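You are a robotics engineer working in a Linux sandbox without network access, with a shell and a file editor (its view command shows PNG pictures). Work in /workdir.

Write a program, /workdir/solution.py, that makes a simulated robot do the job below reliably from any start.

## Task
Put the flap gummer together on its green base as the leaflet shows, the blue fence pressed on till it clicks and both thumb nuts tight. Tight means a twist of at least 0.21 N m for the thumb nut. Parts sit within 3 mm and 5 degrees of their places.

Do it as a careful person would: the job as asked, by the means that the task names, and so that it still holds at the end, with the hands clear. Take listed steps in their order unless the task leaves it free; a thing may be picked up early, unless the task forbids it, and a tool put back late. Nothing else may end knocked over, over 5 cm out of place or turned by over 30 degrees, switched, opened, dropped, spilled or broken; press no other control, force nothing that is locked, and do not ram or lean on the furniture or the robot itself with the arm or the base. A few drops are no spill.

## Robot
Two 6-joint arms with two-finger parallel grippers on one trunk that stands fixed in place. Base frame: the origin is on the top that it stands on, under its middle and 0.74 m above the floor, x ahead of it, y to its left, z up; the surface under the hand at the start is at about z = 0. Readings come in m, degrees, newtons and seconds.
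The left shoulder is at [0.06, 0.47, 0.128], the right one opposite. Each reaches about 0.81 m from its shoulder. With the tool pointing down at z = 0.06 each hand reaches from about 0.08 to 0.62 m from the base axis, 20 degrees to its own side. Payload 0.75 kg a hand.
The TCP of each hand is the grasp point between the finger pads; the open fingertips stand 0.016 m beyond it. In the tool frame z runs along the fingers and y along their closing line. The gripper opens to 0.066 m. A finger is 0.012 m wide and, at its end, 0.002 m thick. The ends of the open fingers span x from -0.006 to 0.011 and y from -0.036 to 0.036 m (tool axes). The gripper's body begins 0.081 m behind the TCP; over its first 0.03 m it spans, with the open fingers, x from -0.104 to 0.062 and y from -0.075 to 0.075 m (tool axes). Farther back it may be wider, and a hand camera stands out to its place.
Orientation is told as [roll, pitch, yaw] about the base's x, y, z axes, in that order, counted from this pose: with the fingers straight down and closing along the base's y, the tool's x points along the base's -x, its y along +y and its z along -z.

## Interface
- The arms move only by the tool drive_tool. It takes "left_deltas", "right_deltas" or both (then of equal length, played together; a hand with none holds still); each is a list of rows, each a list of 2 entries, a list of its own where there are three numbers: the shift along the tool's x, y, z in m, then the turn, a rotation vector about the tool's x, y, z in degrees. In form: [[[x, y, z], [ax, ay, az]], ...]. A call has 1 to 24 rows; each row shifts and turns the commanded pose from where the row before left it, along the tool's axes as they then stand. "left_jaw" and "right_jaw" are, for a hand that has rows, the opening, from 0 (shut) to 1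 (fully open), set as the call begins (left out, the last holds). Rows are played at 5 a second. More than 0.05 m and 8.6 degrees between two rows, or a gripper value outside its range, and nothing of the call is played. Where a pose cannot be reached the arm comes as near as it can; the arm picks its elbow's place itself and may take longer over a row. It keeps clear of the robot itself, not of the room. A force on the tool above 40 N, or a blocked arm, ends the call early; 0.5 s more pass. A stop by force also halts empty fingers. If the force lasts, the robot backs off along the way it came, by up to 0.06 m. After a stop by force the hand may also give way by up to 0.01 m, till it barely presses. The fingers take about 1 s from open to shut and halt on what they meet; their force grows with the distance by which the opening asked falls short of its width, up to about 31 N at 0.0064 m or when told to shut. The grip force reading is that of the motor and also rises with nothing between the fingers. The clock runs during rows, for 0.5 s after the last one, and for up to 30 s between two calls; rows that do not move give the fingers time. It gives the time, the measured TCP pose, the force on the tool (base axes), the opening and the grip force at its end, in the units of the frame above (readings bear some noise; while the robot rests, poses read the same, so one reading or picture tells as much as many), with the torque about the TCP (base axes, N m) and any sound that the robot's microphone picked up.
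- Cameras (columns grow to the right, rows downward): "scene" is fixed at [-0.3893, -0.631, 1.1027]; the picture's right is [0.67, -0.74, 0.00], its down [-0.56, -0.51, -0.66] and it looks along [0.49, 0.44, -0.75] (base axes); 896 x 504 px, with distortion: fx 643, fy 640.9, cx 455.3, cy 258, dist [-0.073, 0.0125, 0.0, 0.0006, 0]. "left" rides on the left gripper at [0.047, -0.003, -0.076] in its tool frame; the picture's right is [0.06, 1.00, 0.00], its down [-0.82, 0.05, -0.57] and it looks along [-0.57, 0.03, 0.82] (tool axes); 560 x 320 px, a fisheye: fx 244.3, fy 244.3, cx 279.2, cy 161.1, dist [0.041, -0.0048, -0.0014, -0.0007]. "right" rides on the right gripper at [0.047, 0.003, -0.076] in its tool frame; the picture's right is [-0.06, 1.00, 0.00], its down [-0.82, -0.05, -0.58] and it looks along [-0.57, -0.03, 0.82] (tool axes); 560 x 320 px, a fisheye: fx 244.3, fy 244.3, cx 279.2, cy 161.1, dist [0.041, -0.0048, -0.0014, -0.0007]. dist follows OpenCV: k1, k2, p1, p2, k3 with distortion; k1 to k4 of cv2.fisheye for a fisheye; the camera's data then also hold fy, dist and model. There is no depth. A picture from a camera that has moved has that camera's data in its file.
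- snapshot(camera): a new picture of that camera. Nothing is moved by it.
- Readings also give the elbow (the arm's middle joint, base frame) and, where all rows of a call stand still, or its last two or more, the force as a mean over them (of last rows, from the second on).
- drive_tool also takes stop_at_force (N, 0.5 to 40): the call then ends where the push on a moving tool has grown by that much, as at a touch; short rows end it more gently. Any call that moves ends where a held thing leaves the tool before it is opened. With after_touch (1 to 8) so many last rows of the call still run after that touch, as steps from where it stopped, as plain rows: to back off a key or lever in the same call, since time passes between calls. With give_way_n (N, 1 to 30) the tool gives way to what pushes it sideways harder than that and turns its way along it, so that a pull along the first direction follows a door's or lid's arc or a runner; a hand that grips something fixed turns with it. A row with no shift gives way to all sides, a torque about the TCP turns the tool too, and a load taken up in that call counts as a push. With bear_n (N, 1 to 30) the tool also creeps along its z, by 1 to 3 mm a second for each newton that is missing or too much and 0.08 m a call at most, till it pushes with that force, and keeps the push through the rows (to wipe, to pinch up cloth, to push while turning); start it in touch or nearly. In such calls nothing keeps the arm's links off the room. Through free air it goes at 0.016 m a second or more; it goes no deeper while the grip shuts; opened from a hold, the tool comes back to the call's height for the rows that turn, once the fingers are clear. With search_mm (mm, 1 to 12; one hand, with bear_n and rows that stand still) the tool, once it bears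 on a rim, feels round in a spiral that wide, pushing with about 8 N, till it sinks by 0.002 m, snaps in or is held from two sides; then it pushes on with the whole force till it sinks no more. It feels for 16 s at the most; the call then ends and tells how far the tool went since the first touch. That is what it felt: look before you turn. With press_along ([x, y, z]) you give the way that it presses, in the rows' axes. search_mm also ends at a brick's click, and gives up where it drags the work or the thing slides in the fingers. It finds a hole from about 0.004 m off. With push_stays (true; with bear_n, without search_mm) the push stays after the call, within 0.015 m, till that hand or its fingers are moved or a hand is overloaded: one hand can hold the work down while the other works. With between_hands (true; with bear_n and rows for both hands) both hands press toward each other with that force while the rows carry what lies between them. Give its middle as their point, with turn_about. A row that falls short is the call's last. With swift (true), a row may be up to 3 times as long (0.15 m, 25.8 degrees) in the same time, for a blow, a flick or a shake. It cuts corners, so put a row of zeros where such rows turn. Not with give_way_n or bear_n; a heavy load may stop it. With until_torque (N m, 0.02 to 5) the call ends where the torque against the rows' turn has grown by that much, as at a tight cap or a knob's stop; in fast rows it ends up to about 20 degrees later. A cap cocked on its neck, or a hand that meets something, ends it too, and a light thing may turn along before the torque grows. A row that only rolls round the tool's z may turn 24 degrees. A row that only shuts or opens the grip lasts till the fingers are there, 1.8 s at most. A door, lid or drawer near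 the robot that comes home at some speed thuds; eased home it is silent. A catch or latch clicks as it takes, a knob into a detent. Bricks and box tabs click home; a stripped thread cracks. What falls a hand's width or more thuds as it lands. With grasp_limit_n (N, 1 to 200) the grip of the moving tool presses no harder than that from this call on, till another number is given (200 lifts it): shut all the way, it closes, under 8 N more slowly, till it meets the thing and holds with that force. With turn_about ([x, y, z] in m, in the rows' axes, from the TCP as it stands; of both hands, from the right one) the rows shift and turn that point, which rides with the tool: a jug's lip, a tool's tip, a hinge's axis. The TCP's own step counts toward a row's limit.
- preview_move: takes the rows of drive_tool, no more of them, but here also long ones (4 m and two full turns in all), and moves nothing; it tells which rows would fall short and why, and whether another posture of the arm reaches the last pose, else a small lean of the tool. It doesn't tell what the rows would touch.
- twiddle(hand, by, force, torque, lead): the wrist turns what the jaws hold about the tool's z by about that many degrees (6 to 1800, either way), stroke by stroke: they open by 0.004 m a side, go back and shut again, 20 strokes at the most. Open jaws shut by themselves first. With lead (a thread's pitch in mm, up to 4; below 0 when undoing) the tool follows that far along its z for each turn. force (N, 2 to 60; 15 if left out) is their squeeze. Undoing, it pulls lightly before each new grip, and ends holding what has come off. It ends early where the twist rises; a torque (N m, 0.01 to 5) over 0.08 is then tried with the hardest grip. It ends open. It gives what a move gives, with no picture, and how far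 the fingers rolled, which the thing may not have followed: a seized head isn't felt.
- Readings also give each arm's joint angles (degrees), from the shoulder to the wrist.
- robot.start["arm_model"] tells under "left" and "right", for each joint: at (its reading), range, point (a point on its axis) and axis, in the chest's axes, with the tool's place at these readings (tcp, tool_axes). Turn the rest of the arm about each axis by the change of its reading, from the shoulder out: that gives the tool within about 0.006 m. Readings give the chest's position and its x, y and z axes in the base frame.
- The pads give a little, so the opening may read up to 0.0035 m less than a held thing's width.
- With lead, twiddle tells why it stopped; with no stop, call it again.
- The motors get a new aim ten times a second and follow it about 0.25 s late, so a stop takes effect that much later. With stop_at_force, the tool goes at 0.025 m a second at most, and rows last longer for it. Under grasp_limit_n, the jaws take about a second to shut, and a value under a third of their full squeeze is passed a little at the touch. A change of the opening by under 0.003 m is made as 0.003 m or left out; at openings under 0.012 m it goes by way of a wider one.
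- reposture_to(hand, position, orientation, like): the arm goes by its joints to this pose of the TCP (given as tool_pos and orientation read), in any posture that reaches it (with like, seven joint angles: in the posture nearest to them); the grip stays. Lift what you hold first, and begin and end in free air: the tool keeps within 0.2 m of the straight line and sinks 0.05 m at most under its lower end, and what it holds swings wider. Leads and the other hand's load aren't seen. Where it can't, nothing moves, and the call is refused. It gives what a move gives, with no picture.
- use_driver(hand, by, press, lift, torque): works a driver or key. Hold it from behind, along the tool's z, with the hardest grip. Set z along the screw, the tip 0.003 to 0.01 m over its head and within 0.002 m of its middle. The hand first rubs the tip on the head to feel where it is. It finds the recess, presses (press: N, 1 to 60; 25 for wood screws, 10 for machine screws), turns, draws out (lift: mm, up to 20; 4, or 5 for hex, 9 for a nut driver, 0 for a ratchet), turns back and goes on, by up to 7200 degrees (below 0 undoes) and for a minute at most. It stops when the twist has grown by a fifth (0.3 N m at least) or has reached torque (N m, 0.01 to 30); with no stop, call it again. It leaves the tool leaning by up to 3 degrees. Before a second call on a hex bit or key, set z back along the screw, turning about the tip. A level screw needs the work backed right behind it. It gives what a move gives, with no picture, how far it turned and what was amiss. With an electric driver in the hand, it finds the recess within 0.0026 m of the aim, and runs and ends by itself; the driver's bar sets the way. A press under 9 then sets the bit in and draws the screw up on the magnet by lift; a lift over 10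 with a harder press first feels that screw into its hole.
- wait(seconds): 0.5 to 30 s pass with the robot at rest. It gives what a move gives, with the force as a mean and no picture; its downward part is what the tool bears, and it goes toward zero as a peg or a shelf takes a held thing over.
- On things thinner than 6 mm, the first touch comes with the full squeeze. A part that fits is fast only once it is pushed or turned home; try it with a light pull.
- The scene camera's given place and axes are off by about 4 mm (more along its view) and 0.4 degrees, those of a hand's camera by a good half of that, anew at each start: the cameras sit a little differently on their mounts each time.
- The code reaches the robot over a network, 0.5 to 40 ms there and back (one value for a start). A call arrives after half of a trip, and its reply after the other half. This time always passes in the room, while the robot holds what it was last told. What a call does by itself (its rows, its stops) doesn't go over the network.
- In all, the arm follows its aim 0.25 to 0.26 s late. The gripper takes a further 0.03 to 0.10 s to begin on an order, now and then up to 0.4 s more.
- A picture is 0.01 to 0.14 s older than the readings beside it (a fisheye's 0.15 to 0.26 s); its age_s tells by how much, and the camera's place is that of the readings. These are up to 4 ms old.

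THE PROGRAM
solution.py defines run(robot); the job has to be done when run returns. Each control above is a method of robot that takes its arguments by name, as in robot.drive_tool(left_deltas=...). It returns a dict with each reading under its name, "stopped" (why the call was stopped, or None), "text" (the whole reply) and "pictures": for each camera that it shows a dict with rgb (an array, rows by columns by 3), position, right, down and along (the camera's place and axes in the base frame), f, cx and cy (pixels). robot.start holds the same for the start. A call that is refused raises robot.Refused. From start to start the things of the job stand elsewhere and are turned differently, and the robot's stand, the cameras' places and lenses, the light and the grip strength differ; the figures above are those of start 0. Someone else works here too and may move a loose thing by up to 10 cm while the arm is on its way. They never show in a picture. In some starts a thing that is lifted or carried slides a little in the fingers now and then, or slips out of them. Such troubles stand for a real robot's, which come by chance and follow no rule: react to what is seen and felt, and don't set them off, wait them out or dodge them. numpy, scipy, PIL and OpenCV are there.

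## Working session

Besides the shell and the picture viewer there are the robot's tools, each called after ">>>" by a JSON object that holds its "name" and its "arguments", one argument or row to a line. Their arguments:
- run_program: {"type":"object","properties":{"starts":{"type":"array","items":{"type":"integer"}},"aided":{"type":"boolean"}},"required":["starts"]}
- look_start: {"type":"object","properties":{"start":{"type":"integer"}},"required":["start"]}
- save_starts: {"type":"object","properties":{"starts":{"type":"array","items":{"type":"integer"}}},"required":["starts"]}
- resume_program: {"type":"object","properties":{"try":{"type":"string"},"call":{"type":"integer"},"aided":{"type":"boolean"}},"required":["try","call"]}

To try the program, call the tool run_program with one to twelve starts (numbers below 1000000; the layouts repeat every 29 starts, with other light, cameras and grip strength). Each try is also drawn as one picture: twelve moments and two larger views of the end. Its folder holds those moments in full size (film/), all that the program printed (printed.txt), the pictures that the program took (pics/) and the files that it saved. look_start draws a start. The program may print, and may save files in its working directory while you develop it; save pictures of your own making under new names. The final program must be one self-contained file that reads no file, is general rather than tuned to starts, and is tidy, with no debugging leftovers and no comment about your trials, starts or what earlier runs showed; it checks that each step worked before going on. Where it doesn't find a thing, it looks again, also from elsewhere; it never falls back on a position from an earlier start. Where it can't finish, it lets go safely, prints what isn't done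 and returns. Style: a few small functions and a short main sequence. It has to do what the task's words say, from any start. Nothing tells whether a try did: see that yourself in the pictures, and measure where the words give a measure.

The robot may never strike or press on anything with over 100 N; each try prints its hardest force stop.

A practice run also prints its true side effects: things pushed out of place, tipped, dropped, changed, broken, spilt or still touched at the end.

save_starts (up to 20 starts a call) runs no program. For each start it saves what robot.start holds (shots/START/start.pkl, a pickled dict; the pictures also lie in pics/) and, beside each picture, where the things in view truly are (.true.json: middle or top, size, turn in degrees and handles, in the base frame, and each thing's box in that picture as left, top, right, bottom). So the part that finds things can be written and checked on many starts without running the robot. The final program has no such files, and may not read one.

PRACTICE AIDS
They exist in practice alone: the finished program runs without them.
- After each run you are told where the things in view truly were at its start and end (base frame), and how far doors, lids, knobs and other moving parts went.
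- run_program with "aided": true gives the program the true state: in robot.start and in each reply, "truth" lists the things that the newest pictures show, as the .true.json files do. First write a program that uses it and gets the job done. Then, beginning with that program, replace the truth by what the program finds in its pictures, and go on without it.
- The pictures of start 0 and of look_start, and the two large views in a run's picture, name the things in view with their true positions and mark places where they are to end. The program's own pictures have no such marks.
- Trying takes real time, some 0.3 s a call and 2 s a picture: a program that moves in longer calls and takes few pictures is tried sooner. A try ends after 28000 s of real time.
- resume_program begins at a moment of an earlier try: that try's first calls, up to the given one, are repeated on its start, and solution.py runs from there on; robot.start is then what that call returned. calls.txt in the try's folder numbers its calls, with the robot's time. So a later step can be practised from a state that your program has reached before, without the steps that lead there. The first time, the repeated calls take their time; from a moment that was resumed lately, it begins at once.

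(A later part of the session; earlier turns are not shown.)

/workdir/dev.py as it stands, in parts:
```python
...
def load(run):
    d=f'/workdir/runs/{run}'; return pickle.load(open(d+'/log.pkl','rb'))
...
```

```bash
cd /workdir && python ins.py 020_start11 020_start13 020_start14 | cut -c1-330
```

```text
== 020_start11
61 pan l -8.9 relay v-1.5
81 pan l -2.0 seat ^ ^ ^ d(0.9,0.4) v0.6 | base 0.82 part 1.00 0.90 114 [-0.7 0.3 0.3 | -0.3 -0.5 0.1]
105 bloc l -3.9 seat ^ ^ d(-0.2,1.3) v95.8 S c(-0.4,-0.3,56.5) v0.7 | base 0.89 part 0.68 0.81 59 [-0.2 -0.2 1.3 | -0.0 0.0 -0.0]
135 bloc r -1.7 seat ^ ^ d(-0.8,0.5) v94.4 S c(0.3,-0.4,9.9) v-0.2 | base 0.85 part 0.89 0.78 101 [-0.9 0.5 -0.0 | -0.2 1.2 -0.3]
164 gumm l -6.4 relay v-1.8
186 gumm l -0.0 seat ^ ^ ^ d(-0.0,-0.8) v5.7 S c(0.3,-0.5,0.6) v0.5 | base 0.81 part 0.84 0.94 54 [1.2 0.9 -0.6 | 0.0 0.1 -0.2]
215 feed l -0.3 seat ^ ^ d(-0.1,0.7) v-0.5 | base 0.84 part 0.96 0.87 258 [-0.4 0.0 -0.2 | -0.6 -0.2 0.1]
244 deli l -0.0 seat ^ ^ d(0.2,0.4) v0.3 | base 0.87 part 0.99 0.97 237 [-0.6 0.4 0.7 | 0.3 0.5 -0.1]
268 fenc r -5.0 relay v-1.9
288 fenc l -0.6 seat ^ ^ d(-0.1,-0.1) v-2.8 <snap> v-3.5 | base 0.73 part 0.86 0.90 111 [0.7 -0.3 0.9 | -0.1 -2.1 -0.2]
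314 bloc r -4.3 relay v-1.6
334 bloc l -0.2 seat ^ ^ d(0.2,0.1) v60.0 S c(0.1,0.2,26.4) v1.5 S c(-1.1,0.5,1.3) v1.4 | base 0.70 part 0.54 0.41 106 [2.0 0.3 -0.1 | -0.6 0.3 0.2]
365 bloc r -1.1 seat ^ ^ d(0.5,0.2) v3.0 S c(1.9,-0.3,2.6) v2.8 S c(1.0,-0.2,2.4) v2.7 | base 0.78 part 0.84 0.75 143 [0.1 0.1 3.1 | 0.4 0.5 0.0]
401 rubb l -1.5 seat ^ ^ d(1.2,-1.2) v9.2 S c(4.2,0.2,8.3) v7.8 S c(8.2,0.0,8.0) v7.5 c(4.4,-1.1,7.5) S c(7.6,-0.3,7.6) v7.6 S c(6.8,-0.1,7.9) c(-0.8,-2.7,7.2) S c(4.7,0.2,8.1) ^ ^ d(-0.6,-0.8) v8.6 S c(0.1,3.9,10.4) v10.0 S c(-0.4,-1.9,8.2) v8.3 c(-1.2,1.4,10.0) v9.5 S c(5.0,-0.7,8.2) v8.0 S c(5.8,0.2,8.1) c(-1.9,-2.3,7.5) S c(
   *** the rubber roller does not go onto its guides v-3.2
475 rubb l -0.0 seat ^ ^ d(-1.1,0.4) v8.6 S c(1.6,-1.5,8.0) v7.9 S c(6.4,-0.5,7.6) v7.6 c(3.3,0.3,8.5) v7.9 S c(2.8,-1.4,7.5) v7.5 S c(-0.3,-1.8,7.4) v7.5 c(3.1,3.8,8.7) S c(1.5,5.7,8.6) ^ ^ d(1.8,-1.9) v10.4 S c(3.9,-1.3,7.9) v7.2 S c(4.3,-0.9,7.3) c(-0.9,-2.2,7.4) S c(4.3,-1.1,7.1) v6.8 S c(7.6,-0.5,7.1) c(1.1,-1.6,6.7) S c(2.
   *** the rubber roller does not go onto its guides v-2.6
541 rubb l -0.0 seat ^ ^ d(-0.7,-0.2) v10.4 S c(0.4,-1.9,9.2) v9.3 S c(8.0,-0.5,9.5) v8.8 c(3.1,-2.7,8.6) S c(8.4,-1.7,9.2) v8.7 S c(7.7,0.2,9.5) c(-2.6,-3.2,8.3) S c(6.5,3.8,10.3) WIDE ^ ^ d(0.0,0.3) v9.3 S c(5.8,-0.9,8.1) v8.0 S c(8.3,0.6,8.7) c(0.4,-2.3,7.8) S c(9.0,0.8,8.8) v8.0 S c(9.0,1.0,8.6) v8.0 c(5.8,-1.5,8.2) S c(6.7,
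   *** the rubber roller does not go onto its guides v-2.5
609 rubb l -0.0 seat ^ ^ ^ d(1.3,-1.7) v9.6 S c(4.3,0.1,7.1) v7.1 S c(7.0,1.1,7.7) c(1.5,-0.2,7.6) S c(3.5,0.6,7.9) v6.8 S c(8.0,1.1,7.4) c(1.9,0.7,7.9) S c(5.5,0.3,7.0) WIDE ^ ^ d(0.8,-0.2) v8.8 S c(1.7,-2.7,7.7) v7.5 S c(7.0,-1.0,8.1) v7.8 c(2.3,-1.3,8.0) S c(4.4,-1.8,7.7) S c(5.3,-0.1,7.7) v7.6 c(3.5,-0.9,7.8) S c(5.5,-0.6,7.
   *** the rubber roller does not go onto its guides v-2.5
675 rubb l -0.0 seat ^ ^ ^ d(0.7,-1.8) v10.4 S c(3.4,-0.2,7.8) v8.0 S c(6.7,6.3,9.6) v9.4 c(-2.4,0.4,9.1) S c(-0.9,-1.2,7.7) S c(3.2,4.5,9.3) c(-0.8,-1.1,7.3) S c(4.5,-1.3,6.9) ^ ^ d(-0.0,-0.7) v9.0 S c(3.4,-0.9,8.2) v8.1 S c(8.7,2.5,9.7) v9.3 c(-0.2,-0.4,9.3) S c(4.3,-0.1,8.4) v7.9 S c(6.6,0.1,8.1) v8.0 c(3.5,-0.9,8.0) S c(8.0,
   *** the rubber roller does not go onto its guides v-3.4
743 rubb l -0.0 seat ^ ^ d(-0.7,0.2) v10.1 S c(3.5,-1.4,7.8) v7.5 S c(6.3,-0.6,7.9) v7.4 c(1.3,-2.0,7.5) S c(6.7,0.1,7.5) v7.3 S c(4.5,0.1,7.3) c(-0.3,0.1,8.0) S c(-1.5,-1.8,7.1) ^ ^ d(0.4,0.1) v8.5 S c(0.9,-1.7,7.8) v7.6 S c(5.5,-0.4,7.7) v7.5 c(-0.0,-1.8,8.0) S c(2.8,-0.5,7.8) v7.0 S c(4.4,-1.1,7.4) c(-2.1,-3.2,7.0) S c(3.6,-0
   *** the rubber roller does not go onto its guides
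   *** giving up on the rubber roller; not done: fill rubber roller, fill bearing cap, fill bearing cap, fill tie bar v-1.0
   *** cpu 96 calls 809
== 020_start13
62 pan l -2.0 seat ^ ^ ^ d(-0.4,-0.7) v4.4 S c(0.3,0.5,-0.3) v-0.1 | base 0.92 part 1.00 0.80 111 [-0.6 -0.4 0.4 | 0.0 0.5 0.0]
90 bloc l -2.7 seat ^ ^ d(-0.1,-0.3) v94.5 S c(0.1,-1.5,72.5) v-0.0 | base 0.87 part 0.67 0.85 64 [0.5 -0.6 0.7 | 0.3 -0.1 -0.3]
122 bloc r -1.7 seat WIDE ^ ^ d(0.6,0.4) v0.8 | base 0.81 part 0.83 0.65 85 [-0.3 -0.0 -0.2 | 0.3 0.9 0.2]
157 gumm l -0.4 seat ^ ^ ^ d(-1.1,-0.3) v0.6 | base 0.86 part 0.83 0.93 52 [1.1 -0.3 -0.6 | 0.0 0.2 -0.5]
183 feed l -0.0 seat ^ ^ d(-0.0,0.4) v-1.7 | base 0.82 part 0.67 0.63 156 [0.3 -0.7 3.7 | 0.2 -4.5 -0.7] | base 0.82 part 0.75 0.61 153 [0.4 -0.5 2.2 | 0.0 -3.1 -0.4]
208 deli l -0.1 seat ^ ^ d(0.4,0.6) v0.1 | base 0.80 part 0.96 0.92 221 [0.6 -1.0 -0.1 | 0.4 -0.4 -0.2]
232 fenc r -4.8 relay v-1.1
254 fenc l -0.6 seat ^ ^ d(-1.0,0.9) v-3.2 <snap> b8 | base 0.81 part 0.99 0.96 122 [0.4 -0.2 -0.9 | -0.5 -1.5 -0.1]
280 bloc l -4.9 seat ^ ^ d(0.8,0.4) v58.6 S c(-0.4,0.9,19.6) v0.2 | base 0.82 part 0.68 0.82 81 [0.5 0.2 1.6 | 0.2 -0.3 0.1]
313 bloc l -8.7 relay v-3.3
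337 bloc r -1.0 seat ^ ^ d(-0.3,1.3) v80.6 S c(-0.2,0.6,3.4) v2.8 S c(-0.5,-0.5,0.6) | base 0.80 part 0.89 0.51 99 [-0.3 -0.5 1.6 | -0.0 -0.6 -0.1]
365 rubb l -1.2 seat ^ ^ d(0.3,-0.7) v4.7 S c(1.6,0.8,0.0) v-0.4 | base 0.72 part 0.59 0.94 131 [0.2 0.2 0.1 | -0.4 0.7 0.2]
396 cap r -4.6 relay v-0.9
418 cap l -1.1 seat WIDE ^ ^ d(0.4,-0.9) v41.7 S c(-2.4,-0.4,-1.0) v-0.9 | base 0.84 part 0.73 0.91 89 [-0.5 -0.2 -1.3 | 0.1 0.2 -0.7]
444 cap r -3.4 seat ^ ^ d(-0.0,-0.8) v18.8 S c(-0.1,0.5,-3.4) v-3.4 | base 0.81 part 0.75 0.90 117 [-0.3 0.9 -1.1 | -0.3 -0.8 0.9]
473 bar l -0.0 seat ^ ^ d(-1.0,-0.6) v25.6 S c(0.8,-0.5,1.7) v1.5 S c(1.7,0.7,-1.9) v-2.2 | base 0.86 part 0.96 0.86 172 [0.3 0.6 -0.3 | -0.2 -0.2 -0.0]
505 nut r -7.6 relay v-1.8
528 nut l -2.0 seat ^ ^ d(0.3,-0.4) v-0.4 | base 0.82 part 0.83 0.85 78 [-0.1 -0.6 1.0 | -0.1 -0.0 1.2]
556 nut r -6.9 relay v-1.0
579 nut r -1.2 seat ^ ^ d(-0.3,0.4) v-0.1 | base 0.82 part 0.82 0.84 75 [0.3 0.6 1.0 | 0.2 0.2 -0.0]
606 tigh l 0 turn 6.9 7.5 7.2, 6.4, 5.2, 4.3, 3.4, 2.3, 1.4, 0.3 [ 0.02 0.05 0.05 -0. -0. ] idle 0.060000000000000005 w 0.0302! -0.1 [ 0.11 0.25 0.36 0.34 0.28 0.03 0.16 0.28 -0.04 -0.09 -0.02 0.05] idle 0.060000000000000005 w 0.0257
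684 tigh r 0 turn 6.9 7.1 7.0, 5.7, 4.6, 4.1, 3.1, 1.9, 0.7 [0.01 0.02 0.01 0.04 0.05] idle 0.05499999999999999 w 0.0299, 0.0 [0.06 0.04 0.06 0.03 0.08] idle 0.05499999999999999 w 0.0302! -0.9 [0.34 0.32 0.26 0.2 0.14 0.05 0.22 0.34 0.38] idle 0.05499999999999999 w 0.0295
   *** cpu 120 calls 771
== 020_start14
60 pan l -18.7 relay v-3.5
82 pan l -2.0 seat ^ ^ ^ d(0.7,0.6) v0.5 | base 0.86 part 1.00 0.85 118 [-0.2 0.3 -0.2 | 0.1 -0.7 0.1]
106 bloc r -5.8 relay v-1.1
128 bloc l -2.1 seat ^ ^ d(0.5,-1.3) v94.7 S c(0.0,-1.3,55.4) v-0.2 | base 0.86 part 0.76 0.74 79 [-0.3 0.1 -0.4 | -0.0 0.5 -0.4]
161 bloc r -1.7 seat ^ ^ d(-1.0,0.3) v94.6 S c(0.2,0.0,63.6) v-0.4 | base 0.82 part 0.86 0.72 93 [-1.2 0.2 -0.6 | 0.2 1.7 -0.2]
201 gumm l -2.3 seat ^ ^ ^ d(-0.3,-0.4) v-0.2 | base 0.82 part 0.81 0.72 48 [1.2 0.2 -0.0 | -0.0 0.1 -0.1]
233 feed l -0.0 seat ^ ^ d(-0.6,-0.5) v-1.5 | base 0.85 part 0.67 0.73 158 [-0.1 -0.5 2.7 | 0.0 -3.8 -0.6]
257 deli l -0.5 seat ^ ^ d(0.9,0.1) v-0.3 | base 0.76 part 1.00 0.98 242 [-0.3 0.0 -0.2 | 0.2 0.2 0.1]
281 fenc r -9.3 relay v-2.8
304 fenc l -1.6 seat ^ ^ d(-0.8,1.0) v-3.0 <snap> b8 | base 0.82 part 1.00 0.98 125 [-0.1 -0.0 -0.7 | 0.1 -0.6 0.1]
331 bloc r -4.1 relay v-2.1
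353 bloc l -0.2 seat ^ ^ d(1.0,0.1) v58.3 S c(1.0,-0.2,-0.4) v-0.1 | base 0.76 part 0.71 0.69 89 [0.3 -0.1 0.8 | 0.4 0.8 0.0]
382 bloc l -10.2 relay v-3.8
406 bloc r -1.1 seat ^ ^ d(-1.1,-1.2) S c(0.7,0.6,1.2) v2.6 S c(0.7,1.4,0.6) v0.6 | base 0.78 part 0.70 0.68 90 [-0.1 -0.2 0.7 | -0.4 0.4 0.1]
445 rubb l -9.3 seat ^ ^ d(0.5,0.1) v0.8 | base 0.68 part 0.88 0.95 170 [-0.3 -1.3 0.1 | -0.4 0.2 -0.2]
473 cap r -4.6 relay v-2.8
497 cap l -1.0 seat ^ ^ d(-0.1,1.2) v20.7 S c(-1.6,0.2,-1.1) v-1.3 | base 0.90 part 0.75 0.86 102 [0.1 -0.3 -1.1 | -0.1 -0.5 -0.2]
526 cap r -1.1 seat ^ ^ d(-0.5,-0.4) v22.0 S c(-0.2,0.6,2.2) v2.1 S c(-0.2,0.5,0.1) | base 0.80 part 0.76 0.80 102 [-0.2 0.9 -1.4 | -0.1 0.2 0.3]
559 bar l -0.7 seat ^ ^ d(-1.0,0.7) v26.0 S c(0.9,-0.6,5.0) v-1.1 | base 0.87 part 0.97 0.82 185 [-0.8 0.2 -0.7 | 0.1 -0.8 0.3]
590 nut l -5.1 relay v-2.7
614 nut l -0.0 seat ^ ^ d(-1.1,-0.3) v9.2 S c(0.9,-0.3,-0.3) v-0.5 | base 0.81 part 0.82 0.85 80 [0.5 -0.4 0.8 | -0.4 -0.1 1.1]
640 nut r -0.0 seat ^ ^ d(0.6,0.3) v0.3 | base 0.66 part 0.86 0.88 84 [0.1 0.3 0.5 | 0.3 0.1 0.1]
670 tigh l 0 turn 7.5 8.1 7.6, 6.7, 5.7, 4.9, 3.6, 2.6, 1.8, 0.6 [0.06 0.01 0. 0.02 0.04] idle 0.0775 w 0.0298! 0.6 [0.31 0.21 0.12 0.03 0.28 0.49] idle 0.0775 w 0.0294
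746 tigh r 0 turn 7.9 7.5 7.2, 6.0, 5.2, 4.4, 3.4, 2.5, 1.3, 0.8! 0.2 [0.22 0.17 0.28 0.47] idle 0.05 w 0.0294
   *** cpu 129 calls 817
```

```bash
cd /workdir && python - <<'E'
import pickle,numpy as np
st,log=pickle.load(open('runs/020_start9/log.pkl','rb'))
def show(a,b,side):
  for i in range(a,b):
    n,kw,r=log[i-1]
    if n=='snapshot': print(i,'snap'); continue
    rows=kw.get(side+'_deltas')
    tot=np.round(np.sum([x[1][2] for x in rows]),0) if rows else None
    print(i,n[:5],len(rows) if rows else '',tot,{k:(round(v,2) if isinstance(v,float) else v) for k,v in kw.items() if 'deltas' not in k and k in('left_jaw','right_jaw','until_torque')},(np.array(r[side+'_tool_pos'])*1000).round(1),r[side+'_joint angles'][-1],'F',r[side+'_contact_force'],'T',r[side+'_wrist_torque'],'w',r[side+'_width'],r[side+'_grasp_force'],(r['stopped'] or '')[28:70])
show(666,688,'left'); show(732,775,'right')
E
```

```text
666 drive 14 -280.0 {} [337.5 123.3 132.8] 140.0 F [3.2, -3.3, 0.0] T [0.02, 0.05, -0.07] w 0.042 0.1 
667 snap
668 drive 2 0.0 {} [335.7 118.8 132.2] 140.6 F [-1.5, 2.7, -0.1] T [0.01, 0.05, -0.04] w 0.042 0.0 
669 drive 1 0 {'left_jaw': 0.0} [334.8 119.8 130.6] 140.6 F [-2.7, 4.2, 1.2] T [0.02, -0.04, -0.06] w 0.0295 24.4 
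670 drive 2 4.0 {} [334.7 118.9 130.5] 137.4 F [-3.7, 3.4, 0.6] T [0.03, -0.05, 0.22] w 0.0295 23.9 
671 drive 2 4.0 {} [334.7 118.7 130.5] 133.8 F [-1.8, 2.1, 1.5] T [-0.04, 0.04, 0.33] w 0.0295 23.7 
672 drive 2 4.0 {} [334.8 118.3 130.7] 129.6 F [-2.4, 3.8, -0.9] T [-0.13, -0.17, 0.37] w 0.0295 23.6 
673 drive 2 4.0 {} [334.4 117.7 130.6] 125.9 F [-1.3, 2.8, 1.5] T [-0.11, -0.01, 0.31] w 0.0295 24.1 
674 drive 2 4.0 {} [333.8 116.7 130.5] 121.4 F [-1.3, 0.2, 0.4] T [-0.08, -0.04, 0.14] w 0.0295 23.6 
675 drive 2 4.0 {} [332.7 115.7 130.7] 117.1 F [-1.2, 1.1, -1.2] T [-0.09, -0.12, 0.08] w 0.029 24.1 
676 drive 2 4.0 {} [331.9 115.3 130.4] 113.4 F [-3.2, 2.2, -0.5] T [-0.09, -0.13, 0.19] w 0.0285 24.3 
677 drive 2 4.0 {} [331.1 114.4 130.6] 109.4 F [-1.3, -0.9, 1.6] T [-0.06, -0.12, 0.27] w 0.0285 24.0 
678 drive 2 4.0 {} [329.6 113.2 130.5] 105.5 F [-1.3, -2.5, 2.1] T [0.04, 0.1, 0.19] w 0.0275 23.9 
679 drive 2 4.0 {} [325.8 109.8 130.9] 101.2 F [-2.2, -3.3, -0.5] T [0.07, 0.08, 0.14] w 0.0215 23.7 
680 drive 2 4.0 {} [325.3 110.  130.8] 97.8 F [-4.0, -2.2, 1.1] T [-0.07, -0.02, 0.47] w 0.0213 24.7 
681 drive 2 4.0 {} [323.5 110.6 130.7] 92.9 F [-5.3, -0.7, 2.6] T [-0.03, -0.04, 0.08] w 0.0195 23.9 
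682 drive 1 1.0 {} [323.5 110.6 130.6] 92.9 F [-0.8, -1.2, -0.8] T [-0.04, -0.06, -0.04] w 0.0192 24.1 
683 drive 2 0 {'left_jaw': 0.63} [323.4 110.5 130.7] 92.9 F [0.0, -0.4, -0.9] T [-0.02, 0.01, 0.02] w 0.0413 0.0 
684 drive 4 -1.0 {} [323.2 110.5 151. ] 92.9 F [1.1, -0.4, -3.3] T [0.0, -0.07, 0.01] w 0.0413 0.1 
685 drive 4 -1.0 {} [323.2 111.4 191.3] 93.3 F [0.6, -0.1, -1.5] T [0.0, -0.05, -0.05] w 0.0413 0.0 
686 drive 10 -3.0 {} [335.1 414.1 250.3] 56.9 F [3.1, -1.8, 2.2] T [0.0, -0.06, 0.08] w 0.0413 0.0 
687 drive  None {'right_jaw': 0.63} [334.1 414.4 250.4] 56.8 F [3.0, -0.3, 0.5] T [-0.04, -0.07, 0.0] w 0.0413 0.1 
732 snap
733 drive 2 1.0 {} [334.8 -23.1 133.1] -139.8 F [-3.7, -6.0, -1.0] T [-0.08, -0.01, -0.04] w 0.042 0.0 
734 drive 1 0 {'right_jaw': 0.0} [335.  -23.1 133. ] -139.8 F [-4.5, -6.4, -0.2] T [0.09, 0.01, 0.0] w 0.0302 24.0 
735 drive 19 280.0 {'until_torque': 0.25} [334.6 -23.2 131.9] 139.4 F [-2.8, -2.7, 1.2] T [-0.09, -0.15, 0.12] w 0.0302 24.4 
736 drive 1 0 {'right_jaw': 0.63} [336.4 -21.5 131.7] 139.6 F [1.6, 1.1, 1.7] T [-0.03, 0.1, 0.06] w 0.0413 0.1 
737 drive 14 -280.0 {} [335.8 -22.5 131.7] -139.8 F [-1.5, -2.7, -1.2] T [0.07, 0.01, -0.06] w 0.0413 0.1 
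738 snap
739 drive 2 0.0 {} [333.6 -24.5 132.7] -139.7 F [5.4, 8.0, 0.9] T [-0.07, 0.03, 0.04] w 0.0413 0.1 
740 drive 1 0 {'right_jaw': 0.0} [333.4 -24.2 133.1] -139.7 F [5.6, 7.9, -0.1] T [-0.18, 0.04, 0.05] w 0.0297 23.3 
741 drive 19 279.0 {'until_torque': 0.25} [327.8  -6.4 135.5] 135.6 F [-0.9, 4.9, 1.3] T [-0.04, -0.1, -0.03] w 0.0 5.8 d): the torque grew by the amount asked; t
742 drive 1 0 {'right_jaw': 0.63} [329.8 -10.3 134.2] 135.2 F [1.8, 3.2, 1.1] T [0.06, -0.01, 0.02] w 0.0415 0.1 
743 drive 13 -276.0 {} [302.3 -21.5 135.2] 13.0 F [-2.0, -3.5, -0.6] T [-0.11, -0.04, 0.11] w 0.043 0.1 ): the force on the tool passed its limit 
744 snap
745 drive 8 -0.0 {} [302.7 -20.9 135.2] 12.7 F [0.1, -0.7, 2.7] T [-0.03, -0.12, 0.0] w 0.0432 0.1 ): the force on the tool passed its limit 
746 drive  None {'left_jaw': 0.75} [302.7 -20.9 135.3] 12.7 F [0.0, -0.5, 0.7] T [-0.08, -0.01, -0.07] w 0.0432 0.0 
747 drive 2 0 {'right_jaw': 0.78} [299.7 -18.7 135.2] 12.7 F [0.0, 1.8, 2.1] T [-0.12, 0.05, -0.02] w 0.051 0.1 
748 drive 8 1.0 {} [299.9 -18.1 193. ] 13.4 F [-4.4, -7.5, -2.2] T [0.04, 0.01, 0.05] w 0.0512 0.1 
749 repos  None {} [300.  -18.3 193.8] 13.4 F [-2.2, -5.1, -1.9] T [0.06, -0.02, 0.03] w 0.0512 0.1 
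750 drive 22 -167.0 {'right_jaw': 0.63} [334.8 -23.6 181.7] -156.8 F [4.3, 5.9, 1.7] T [-0.01, 0.01, -0.04] w 0.0413 0.0 
751 drive 2 2.0 {} [334.8 -23.7 181.9] -155.4 F [5.8, 9.5, 2.9] T [-0.08, -0.01, 0.06] w 0.0413 0.1 
752 drive 2 5.0 {} [335.4 -24.5 182.2] -150.3 F [3.2, 4.8, 0.2] T [0.0, 0.03, 0.04] w 0.0413 0.1 
753 drive 2 5.0 {} [335.  -24.4 182.3] -145.3 F [0.2, 0.8, -1.3] T [0.05, -0.03, 0.07] w 0.0413 0.0 
754 drive 2 5.0 {} [335.1 -24.5 182.5] -140.5 F [0.9, 1.8, -0.5] T [0.02, -0.08, 0.09] w 0.0413 0.1 
755 snap
756 drive 7 -1.0 {} [334.1 -22.6 154.6] -139.8 F [3.3, 6.8, 2.3] T [-0.08, 0.01, -0.02] w 0.0413 0.0 
757 snap
758 drive 5 -0.0 {} [333.5 -23.6 130.6] -139.8 F [0.6, 0.1, 1.9] T [-0.02, 0.02, 0.02] w 0.0413 0.0 
759 snap
760 drive 1 0 {'right_jaw': 0.0} [333.6 -23.5 129.1] -139.8 F [2.1, 3.6, 7.2] T [-0.1, 0.14, 0.0] w 0.0302 24.6 
761 drive 2 4.0 {} [333.6 -23.4 129.1] -136.4 F [-0.6, -0.1, 2.3] T [0.04, 0.03, 0.25] w 0.0302 24.5 
762 drive 2 4.0 {} [333.5 -23.4 129. ] -132.3 F [0.9, 0.6, 5.1] T [-0.03, 0.03, 0.18] w 0.03 23.9 
763 drive 2 4.0 {} [333.3 -23.2 128.9] -128.4 F [-3.7, -5.6, 1.4] T [0.1, 0.0, 0.13] w 0.0297 24.3 
764 drive 2 4.0 {} [333.3 -23.1 128.8] -124.4 F [-3.2, -4.9, 0.8] T [0.09, 0.0, 0.25] w 0.0295 24.5 
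765 drive 2 4.0 {} [334.  -23.  128.8] -120.9 F [-2.9, -5.2, 0.6] T [0.2, -0.07, 0.43] w 0.0295 23.9 
766 drive 2 4.0 {} [334.9 -23.2 128.8] -117.1 F [-0.8, -2.5, 1.2] T [0.0, -0.12, 0.39] w 0.0297 24.5 
767 drive 2 4.0 {} [335.8 -23.2 128.7] -112.8 F [-0.5, -2.8, 0.5] T [0.01, -0.11, 0.41] w 0.03 24.5 
768 drive 2 4.0 {} [336.8 -23.6 128.9] -108.6 F [2.1, 0.5, 4.4] T [0.03, -0.02, 0.34] w 0.03 23.2 
769 drive 2 4.0 {} [338.  -24.1 128.8] -104.7 F [0.4, -0.8, 0.8] T [0.07, -0.1, 0.16] w 0.0295 24.3 
770 drive 2 4.0 {} [339.1 -25.  128.7] -100.3 F [2.2, -0.5, 0.6] T [0.05, -0.08, 0.21] w 0.0293 23.7 
771 drive 2 4.0 {} [339.7 -25.5 128.9] -96.6 F [5.0, 4.3, 7.5] T [-0.01, 0.06, 0.26] w 0.029 24.2 
772 drive 2 4.0 {} [340.7 -26.2 128.6] -92.2 F [2.0, -0.6, 0.6] T [0.1, 0.0, -0.04] w 0.0288 23.0 
773 drive 1 0.0 {} [340.8 -26.3 128.5] -91.8 F [-0.6, -0.4, -2.9] T [-0.04, 0.04, -0.15] w 0.0285 24.4 
774 drive 2 0 {'right_jaw': 0.63} [341.2 -26.5 128.9] -92.1 F [-1.0, -0.8, -0.4] T [-0.02, 0.02, -0.01] w 0.0415 0.0 
```

```bash
cd /workdir && cat > nutlog.py <<'E'
"""nutlog.py RUN side from to"""
import pickle,sys,numpy as np
st,log=pickle.load(open(f'runs/{sys.argv[1]}/log.pkl','rb'))
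side=sys.argv[2]; off=int(sys.argv[5]) if len(sys.argv)>5 else 0
for i in range(int(sys.argv[3]),int(sys.argv[4])):
    n,kw,r=log[i-1-off]
    if n=='snapshot':
        print(i,'snap',[(np.round(t['middle'][2]*1000,1),t.get('turn',t.get('turned'))) for t in r.get('truth',[]) if 'nut' in t['name']]); continue
    rows=kw.get(side+'_deltas')
    tot=np.round(np.sum([x[1][2] for x in rows]),0) if rows else None
    print(i,len(rows) if rows else n,tot,*[round(v,2) for k,v in kw.items() if k in('left_jaw','right_jaw','until_torque')],(np.array(r[side+'_tool_pos'])*1000).round(1),r[side+'_joint angles'][-1],'F',r[side+'_contact_force'],'T',r[side+'_wrist_torque'][2],'w',r[side+'_width'],r[side+'_grasp_force'],(r['stopped'] or '')[28:50])
E
python - <<'E'
import pickle
st,log=pickle.load(open('/workdir/runs/020_start7/log.pkl','rb'))
print([t for t in log[711][2]['truth'] if 'nut' in t['name']]); print(log[720][2]['text']); print(list(log[720][2]))
E
python nutlog.py 020_start7 right 707 730;  python nutlog.py 020_start13 left 664 682
```

```text
[{'name': 'thumb nut', 'centre': [0.331, 0.122, 0.118], 'size': [0.031, 0.031, 0.015], 'yaw': 94.0, 'tilt': 0, 'foot_top_z': [0.111, 0.126]}, {'name': 'thumb nut', 'centre': [0.331, -0.022, 0.118], 'size': [0.031, 0.031, 0.015], 'yaw': 48.0, 'tilt': 0, 'foot_top_z': [0.111, 0.126]}]
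t: 1087.4
left_tool_pos: [0.3263, 0.4094, 0.2532]
left_orientation: [0.5, -0.6, 43.5]
left_contact_force: [-0.5, -0.2, 0.1]
left_wrist_torque: [-0.01, 0.0, 0.01]
left_width: 0.0413
left_grasp_force: 0.2
left_joint angles: [13.4, -16.1, 0.0, 102.3, -0.8, 93.9, 56.8]
left_elbow: [0.035, 0.4761, 0.4328]
right_tool_pos: [0.3299, -0.0257, 0.1277]
right_orientation: [1.3, -0.9, 173.0]
right_contact_force: [1.4, 0.3, 2.9]
right_wrist_torque: [-0.1, 0.1, 0.27]
right_width: 0.03
right_grasp_force: 31.1
right_joint angles: [58.6, 36.2, 0.0, 55.2, 0.3, 90.1, -114.5]
right_elbow: [0.177, -0.278, 0.335]
right joints allow a turn about the tool's z of: [290.0, -60.0]
chest position: [-0.0, 0.0001, 0.128]
chest axes: [[1.0, 0.0, 0.0], [0.0, 1.0, 0.0], [0.0, 0.0, 1.0]]
['stopped', 'text', 't', 'left_tool_pos', 'left_orientation', 'left_contact_force', 'left_wrist_torque', 'left_width', 'left_grasp_force', 'left_joint angles', 'left_elbow', 'right_tool_pos', 'right_orientation', 'right_contact_force', 'right_wrist_torque', 'right_width', 'right_grasp_force', 'right_joint angles', 'right_elbow', "right joints allow a turn about the tool's z of", 'chest position', 'chest axes', 'truth', 'pictures']
664 1 0 0.0 [332.  125.4 132.5] 140.9 F [-2.0, 4.3, -0.6] T -0.01 w 0.0296 29.9 
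665 2 4.0 [331.9 125.1 132.5] 137.8 F [-1.7, 3.4, 0.1] T 0.17 w 0.0293 30.3 
666 2 4.0 [331.9 124.5 132.3] 133.8 F [-1.3, 0.8, 1.8] T 0.31 w 0.0293 29.9 
667 2 4.0 [332.1 124.9 132.2] 130.5 F [-2.2, 3.8, 0.4] T 0.42 w 0.0293 30.4 
668 2 4.0 [331.8 124.  132.7] 126.2 F [-1.2, -0.3, 0.4] T 0.4 w 0.0295 30.1 
669 2 4.0 [331.2 123.3 132.4] 122.2 F [0.8, -1.1, 2.0] T 0.34 w 0.0296 29.4 
670 2 4.0 [330.2 122.5 132.6] 117.7 F [-1.9, 0.8, -0.2] T 0.09 w 0.029 29.7 
671 2 4.0 [329.3 121.5 132.6] 113.9 F [-3.2, 1.5, -0.5] T 0.22 w 0.0286 30.0 
672 2 4.0 [328.7 120.8 132.7] 110.3 F [-3.3, 1.7, -0.3] T 0.34 w 0.0285 30.3 
673 2 4.0 [327.7 120.2 132.5] 105.5 F [-2.9, 0.9, -0.5] T 0.02 w 0.0282 29.8 
674 2 4.0 [326.4 119.9 132.7] 101.4 F [-2.1, 0.2, 3.8] T -0.03 w 0.0273 30.0 
675 2 4.0 [325.2 119.7 132.7] 97.5 F [-3.6, 2.1, 2.8] T 0.04 w 0.0263 30.0 
676 2 4.0 [324.4 119.2 132.6] 93.7 F [-5.0, 1.6, -0.4] T 0.11 w 0.0257 30.0 
677 1 -0.0 [324.3 119.3 132.6] 93.7 F [-0.3, 2.5, -7.1] T -0.14 w 0.0257 29.6 
678 2 0 0.63 [324.9 119.2 132.5] 93.7 F [1.0, -1.1, 0.3] T -0.05 w 0.0417 0.1 
679 4 -0.0 [324.3 118.6 154.6] 94.3 F [0.7, -0.5, -2.5] T -0.08 w 0.0417 0.0 
680 4 0.0 [323.3 119.4 194.8] 94.3 F [-1.0, 0.1, -2.7] T 0.04 w 0.0417 0.0 
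681 reposture_to None [324.7 119.3 196.5] 94.1 F [-0.7, 1.6, -1.9] T 0.09 w 0.0417 0.0 Traceback (most recent call last):
  File "/workdir/nutlog.py", line 8, in <module>
    print(i,'snap',[(np.round(t['middle'][2]*1000,1),t.get('turn',t.get('turned'))) for t in r.get('truth',[]) if 'nut' in t['name']]); continue
                              ~^^^^^^^^^^
KeyError: 'middle'
```

```bash
cd /workdir && sed -i "s/(np.round(t\['middle'\]\[2\]\*1000,1),t.get('turn',t.get('turned')))/(t['centre'][1:],t['yaw'])/" nutlog.py && python nutlog.py 020_start7 right 707 735; python nutlog.py 020_start7 left 640 656
```

```text
707 snap [([0.122, 0.118], 94.0), ([-0.022, 0.119], -66.0)]
708 1 0 0.0 [329.8 -26.8 133.6] -139.7 F [1.8, 4.1, 0.9] T -0.11 w 0.03 31.0 
709 19 280.0 0.25 [333.  -27.5 133.2] 115.3 F [-0.7, -0.3, -0.5] T -0.51 w 0.0294 31.2 d): the torque grew by
710 1 0 0.63 [333.  -27.5 133.2] 114.3 F [-0.4, -2.4, -0.6] T -0.04 w 0.0413 0.0 
711 13 -255.0 [332.5 -27.7 134. ] -141.0 F [-3.1, -5.5, -1.0] T -0.03 w 0.0413 0.0 
712 snap [([0.122, 0.118], 94.0), ([-0.022, 0.118], 48.0)]
713 2 -1.0 [329.5 -25.7 128. ] -141.6 F [-0.7, -2.2, 1.1] T -0.05 w 0.0413 0.1 
714 1 0 0.0 [329.8 -26.9 128. ] -141.6 F [-0.3, -2.4, 2.3] T -0.05 w 0.03 31.3 
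715 2 4.0 [329.8 -26.8 127.9] -138.6 F [0.2, -2.5, 4.0] T 0.22 w 0.03 30.8 
716 2 4.0 [329.8 -26.6 127.8] -134.9 F [3.1, 2.3, 8.5] T 0.17 w 0.03 30.8 
717 2 4.0 [329.7 -26.5 127.8] -130.7 F [-2.3, -4.7, -0.1] T 0.23 w 0.03 30.8 
718 2 4.0 [329.9 -26.2 127.8] -126.6 F [-1.3, -4.8, 0.5] T 0.26 w 0.03 31.1 
719 2 4.0 [329.9 -26.  127.8] -122.8 F [-2.5, -4.6, 0.4] T 0.27 w 0.03 30.6 
720 2 4.0 [329.9 -25.9 127.8] -118.9 F [-1.9, -4.0, -0.3] T 0.25 w 0.03 31.0 
721 2 4.0 [329.9 -25.7 127.7] -114.5 F [1.4, 0.3, 2.9] T 0.27 w 0.03 31.1 
722 2 4.0 [329.7 -25.8 127.8] -110.7 F [1.1, 0.5, 2.7] T 0.29 w 0.03 30.9 
723 2 4.0 [329.7 -25.6 127.8] -106.9 F [-1.1, -3.7, 0.8] T 0.32 w 0.03 31.1 
724 2 4.0 [329.7 -25.4 127.8] -102.7 F [1.7, 0.4, 3.1] T 0.24 w 0.03 30.9 
725 2 4.0 [329.6 -25.1 127.5] -98.6 F [0.9, 1.8, 3.1] T 0.35 w 0.03 31.3 
726 2 4.0 [329.5 -24.9 127.5] -94.9 F [2.0, 1.5, 3.9] T 0.3 w 0.03 31.1 
727 1 -2.0 [329.5 -24.9 127.5] -95.4 F [-3.8, -5.4, -4.2] T -0.28 w 0.03 31.0 
728 2 0 0.63 [329.4 -25.5 127.7] -95.6 F [0.3, -1.0, 0.5] T -0.02 w 0.041 0.1 
729 4 -1.0 [330.5 -25.3 144. ] -96.7 F [-3.9, -5.3, -1.2] T 0.0 w 0.041 0.1 
730 4 0.0 [329.4 -25.6 186.3] -97.2 F [-4.5, -7.3, -3.1] T 0.0 w 0.041 0.0 
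731 drive_tool None 0.75 [329.4 -25.6 186.3] -97.2 F [-4.2, -7.7, -2.5] T 0.04 w 0.041 0.0 
732 2 0 0.74 [329.1 -26.3 186.5] -97.2 F [-1.7, -3.1, -1.7] T 0.03 w 0.0491 0.1 
733 8 -2.0 [327.5 -29.8 211.8] -98.4 F [0.5, 1.2, -2.7] T -0.05 w 0.0491 0.1 
734 reposture_to None [327.  -29.8 214.1] -97.7 F [1.1, 1.9, -0.9] T 0.04 w 0.0491 0.0 
640 1 0 0.63 [336.1 123.8 132.2] -112.8 F [0.5, -0.3, 0.0] T -0.06 w 0.0416 0.0 
641 13 -254.0 [335.9 123.1 132.1] 141.0 F [2.6, -1.8, 0.9] T -0.09 w 0.0416 0.0 
642 snap [([0.122, 0.118], 97.0), ([-0.022, 0.126], 75.0)]
643 2 -1.0 [329.7 122.1 131.7] 142.2 F [-3.2, 5.4, -1.4] T 0.0 w 0.0416 0.1 
644 1 0 0.0 [331.2 122.1 131.8] 142.3 F [-3.0, 5.9, 0.2] T -0.1 w 0.03 30.6 
645 2 4.0 [331.2 122.2 131.8] 139.2 F [-2.3, 5.7, 0.8] T 0.23 w 0.0297 31.2 
646 2 4.0 [331.3 122.3 131.8] 135.5 F [-4.6, 4.8, 0.5] T 0.21 w 0.0294 31.1 
647 2 4.0 [331.4 122.2 131.8] 131.6 F [-1.5, 3.1, 1.2] T 0.38 w 0.0292 30.8 
648 2 4.0 [331.4 121.8 131.8] 127.7 F [-3.6, 3.7, 0.2] T 0.5 w 0.0294 31.0 
649 1 -2.0 [331.4 121.8 131.8] 128.0 F [-1.1, 1.7, -5.6] T -0.26 w 0.0294 30.6 
650 2 0 0.63 [332.  121.3 131.6] 128.1 F [1.7, -2.6, 0.9] T -0.02 w 0.0413 0.0 
651 4 -0.0 [330.2 122.  151.8] 128.9 F [0.4, -0.6, -3.0] T -0.06 w 0.0413 0.0 
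652 4 -0.0 [330.1 122.1 192.3] 128.9 F [0.5, -0.6, -2.3] T -0.03 w 0.0413 0.0 
653 reposture_to None [331.8 121.5 193.4] 128.0 F [0.8, -1.9, -1.2] T 0.04 w 0.0413 0.0 
654 10 32.0 [328.9 406.7 253.5] 57.1 F [3.4, -1.2, 2.0] T 0.04 w 0.0413 0.1 
655 drive_tool None 0.63 [328.  407.3 253.2] 57.0 F [3.1, -1.5, 1.3] T 0.04 w 0.0413 0.0 
```

```bash
cd /workdir && python - <<'E'
import pickle,numpy as np
for s in (7,9,13,14):
  st,log=pickle.load(open(f'/workdir/runs/020_start{s}/log.pkl','rb'))
  out=[]
  for i,(n,kw,r) in enumerate(log):
    if n!='drive_tool': continue
    side='left' if 'left_deltas' in kw else 'right'
    rows=kw[side+'_deltas']; tot=sum(x[1][2] for x in rows)
    if i>560 and (abs(tot-4)<1e-6 or 'until_torque' in kw and r['stopped']):
        ys=sorted([(t['centre'][1],t['yaw']) for t in r['truth'] if 'nut' in t['name']])
        y=ys[-1 if side=='left' else 0][1] if ys else None
        out.append(f"{'|%d %s!'%(i+1,side) if r['stopped'] else ''}{y}:{r[side+'_wrist_torque'][2]}")
  print(s,' '.join(out))
E
```

```text
7 |639 left!97.0:-0.33 97.0:0.23 97.0:0.21 96.0:0.38 94.0:0.5 |709 right!48.0:-0.51 45.0:0.22 42.0:0.17 38.0:0.23 34.0:0.26 30.0:0.27 26.0:0.25 22.0:0.27 18.0:0.29 14.0:0.32 10.0:0.24 6.0:0.35 4.0:0.3
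9 160.0:0.22 159.0:0.33 158.0:0.37 157.0:0.31 157.0:0.14 157.0:0.08 157.0:0.19 157.0:0.27 156.0:0.19 156.0:0.14 155.0:0.47 154.0:0.08 |741 right!-70.0:-0.03 -70.0:0.25 -70.0:0.18 -70.0:0.13 -70.0:0.25 -71.0:0.43 -71.0:0.39 -71.0:0.41 -71.0:0.34 -71.0:0.16 -71.0:0.21 -71.0:0.26 -71.0:-0.04
13 178.0:0.08 174.0:0.11 170.0:0.11 166.0:0.06 162.0:0.06 |659 left!-51.0:-0.21 -51.0:0.17 -51.0:0.31 -52.0:0.42 -52.0:0.4 -52.0:0.34 -52.0:0.09 -52.0:0.22 -52.0:0.34 -52.0:0.02 -52.0:-0.03 -52.0:0.04 -52.0:0.11 78.0:0.06 74.0:0.07 70.0:0.06 66.0:0.09 62.0:0.1 159.0:0.12 154.0:0.09 150.0:0.11 146.0:0.08 142.0:0.13 |748 right!-86.0:-0.21 -86.0:0.4 -86.0:0.38 -86.0:0.31 -86.0:0.25 -86.0:0.19 -86.0:0.1 -86.0:0.27 -87.0:0.4 -87.0:0.44
14 131.0:0.14 127.0:0.09 123.0:0.08 119.0:0.1 115.0:0.12 |729 left!-100.0:-0.22 -100.0:0.39 -100.0:0.29 -100.0:0.2 -100.0:0.11 -100.0:0.36 -100.0:0.57 |799 right!48.0:-0.32 48.0:0.27 48.0:0.22 48.0:0.33 48.0:0.52
```

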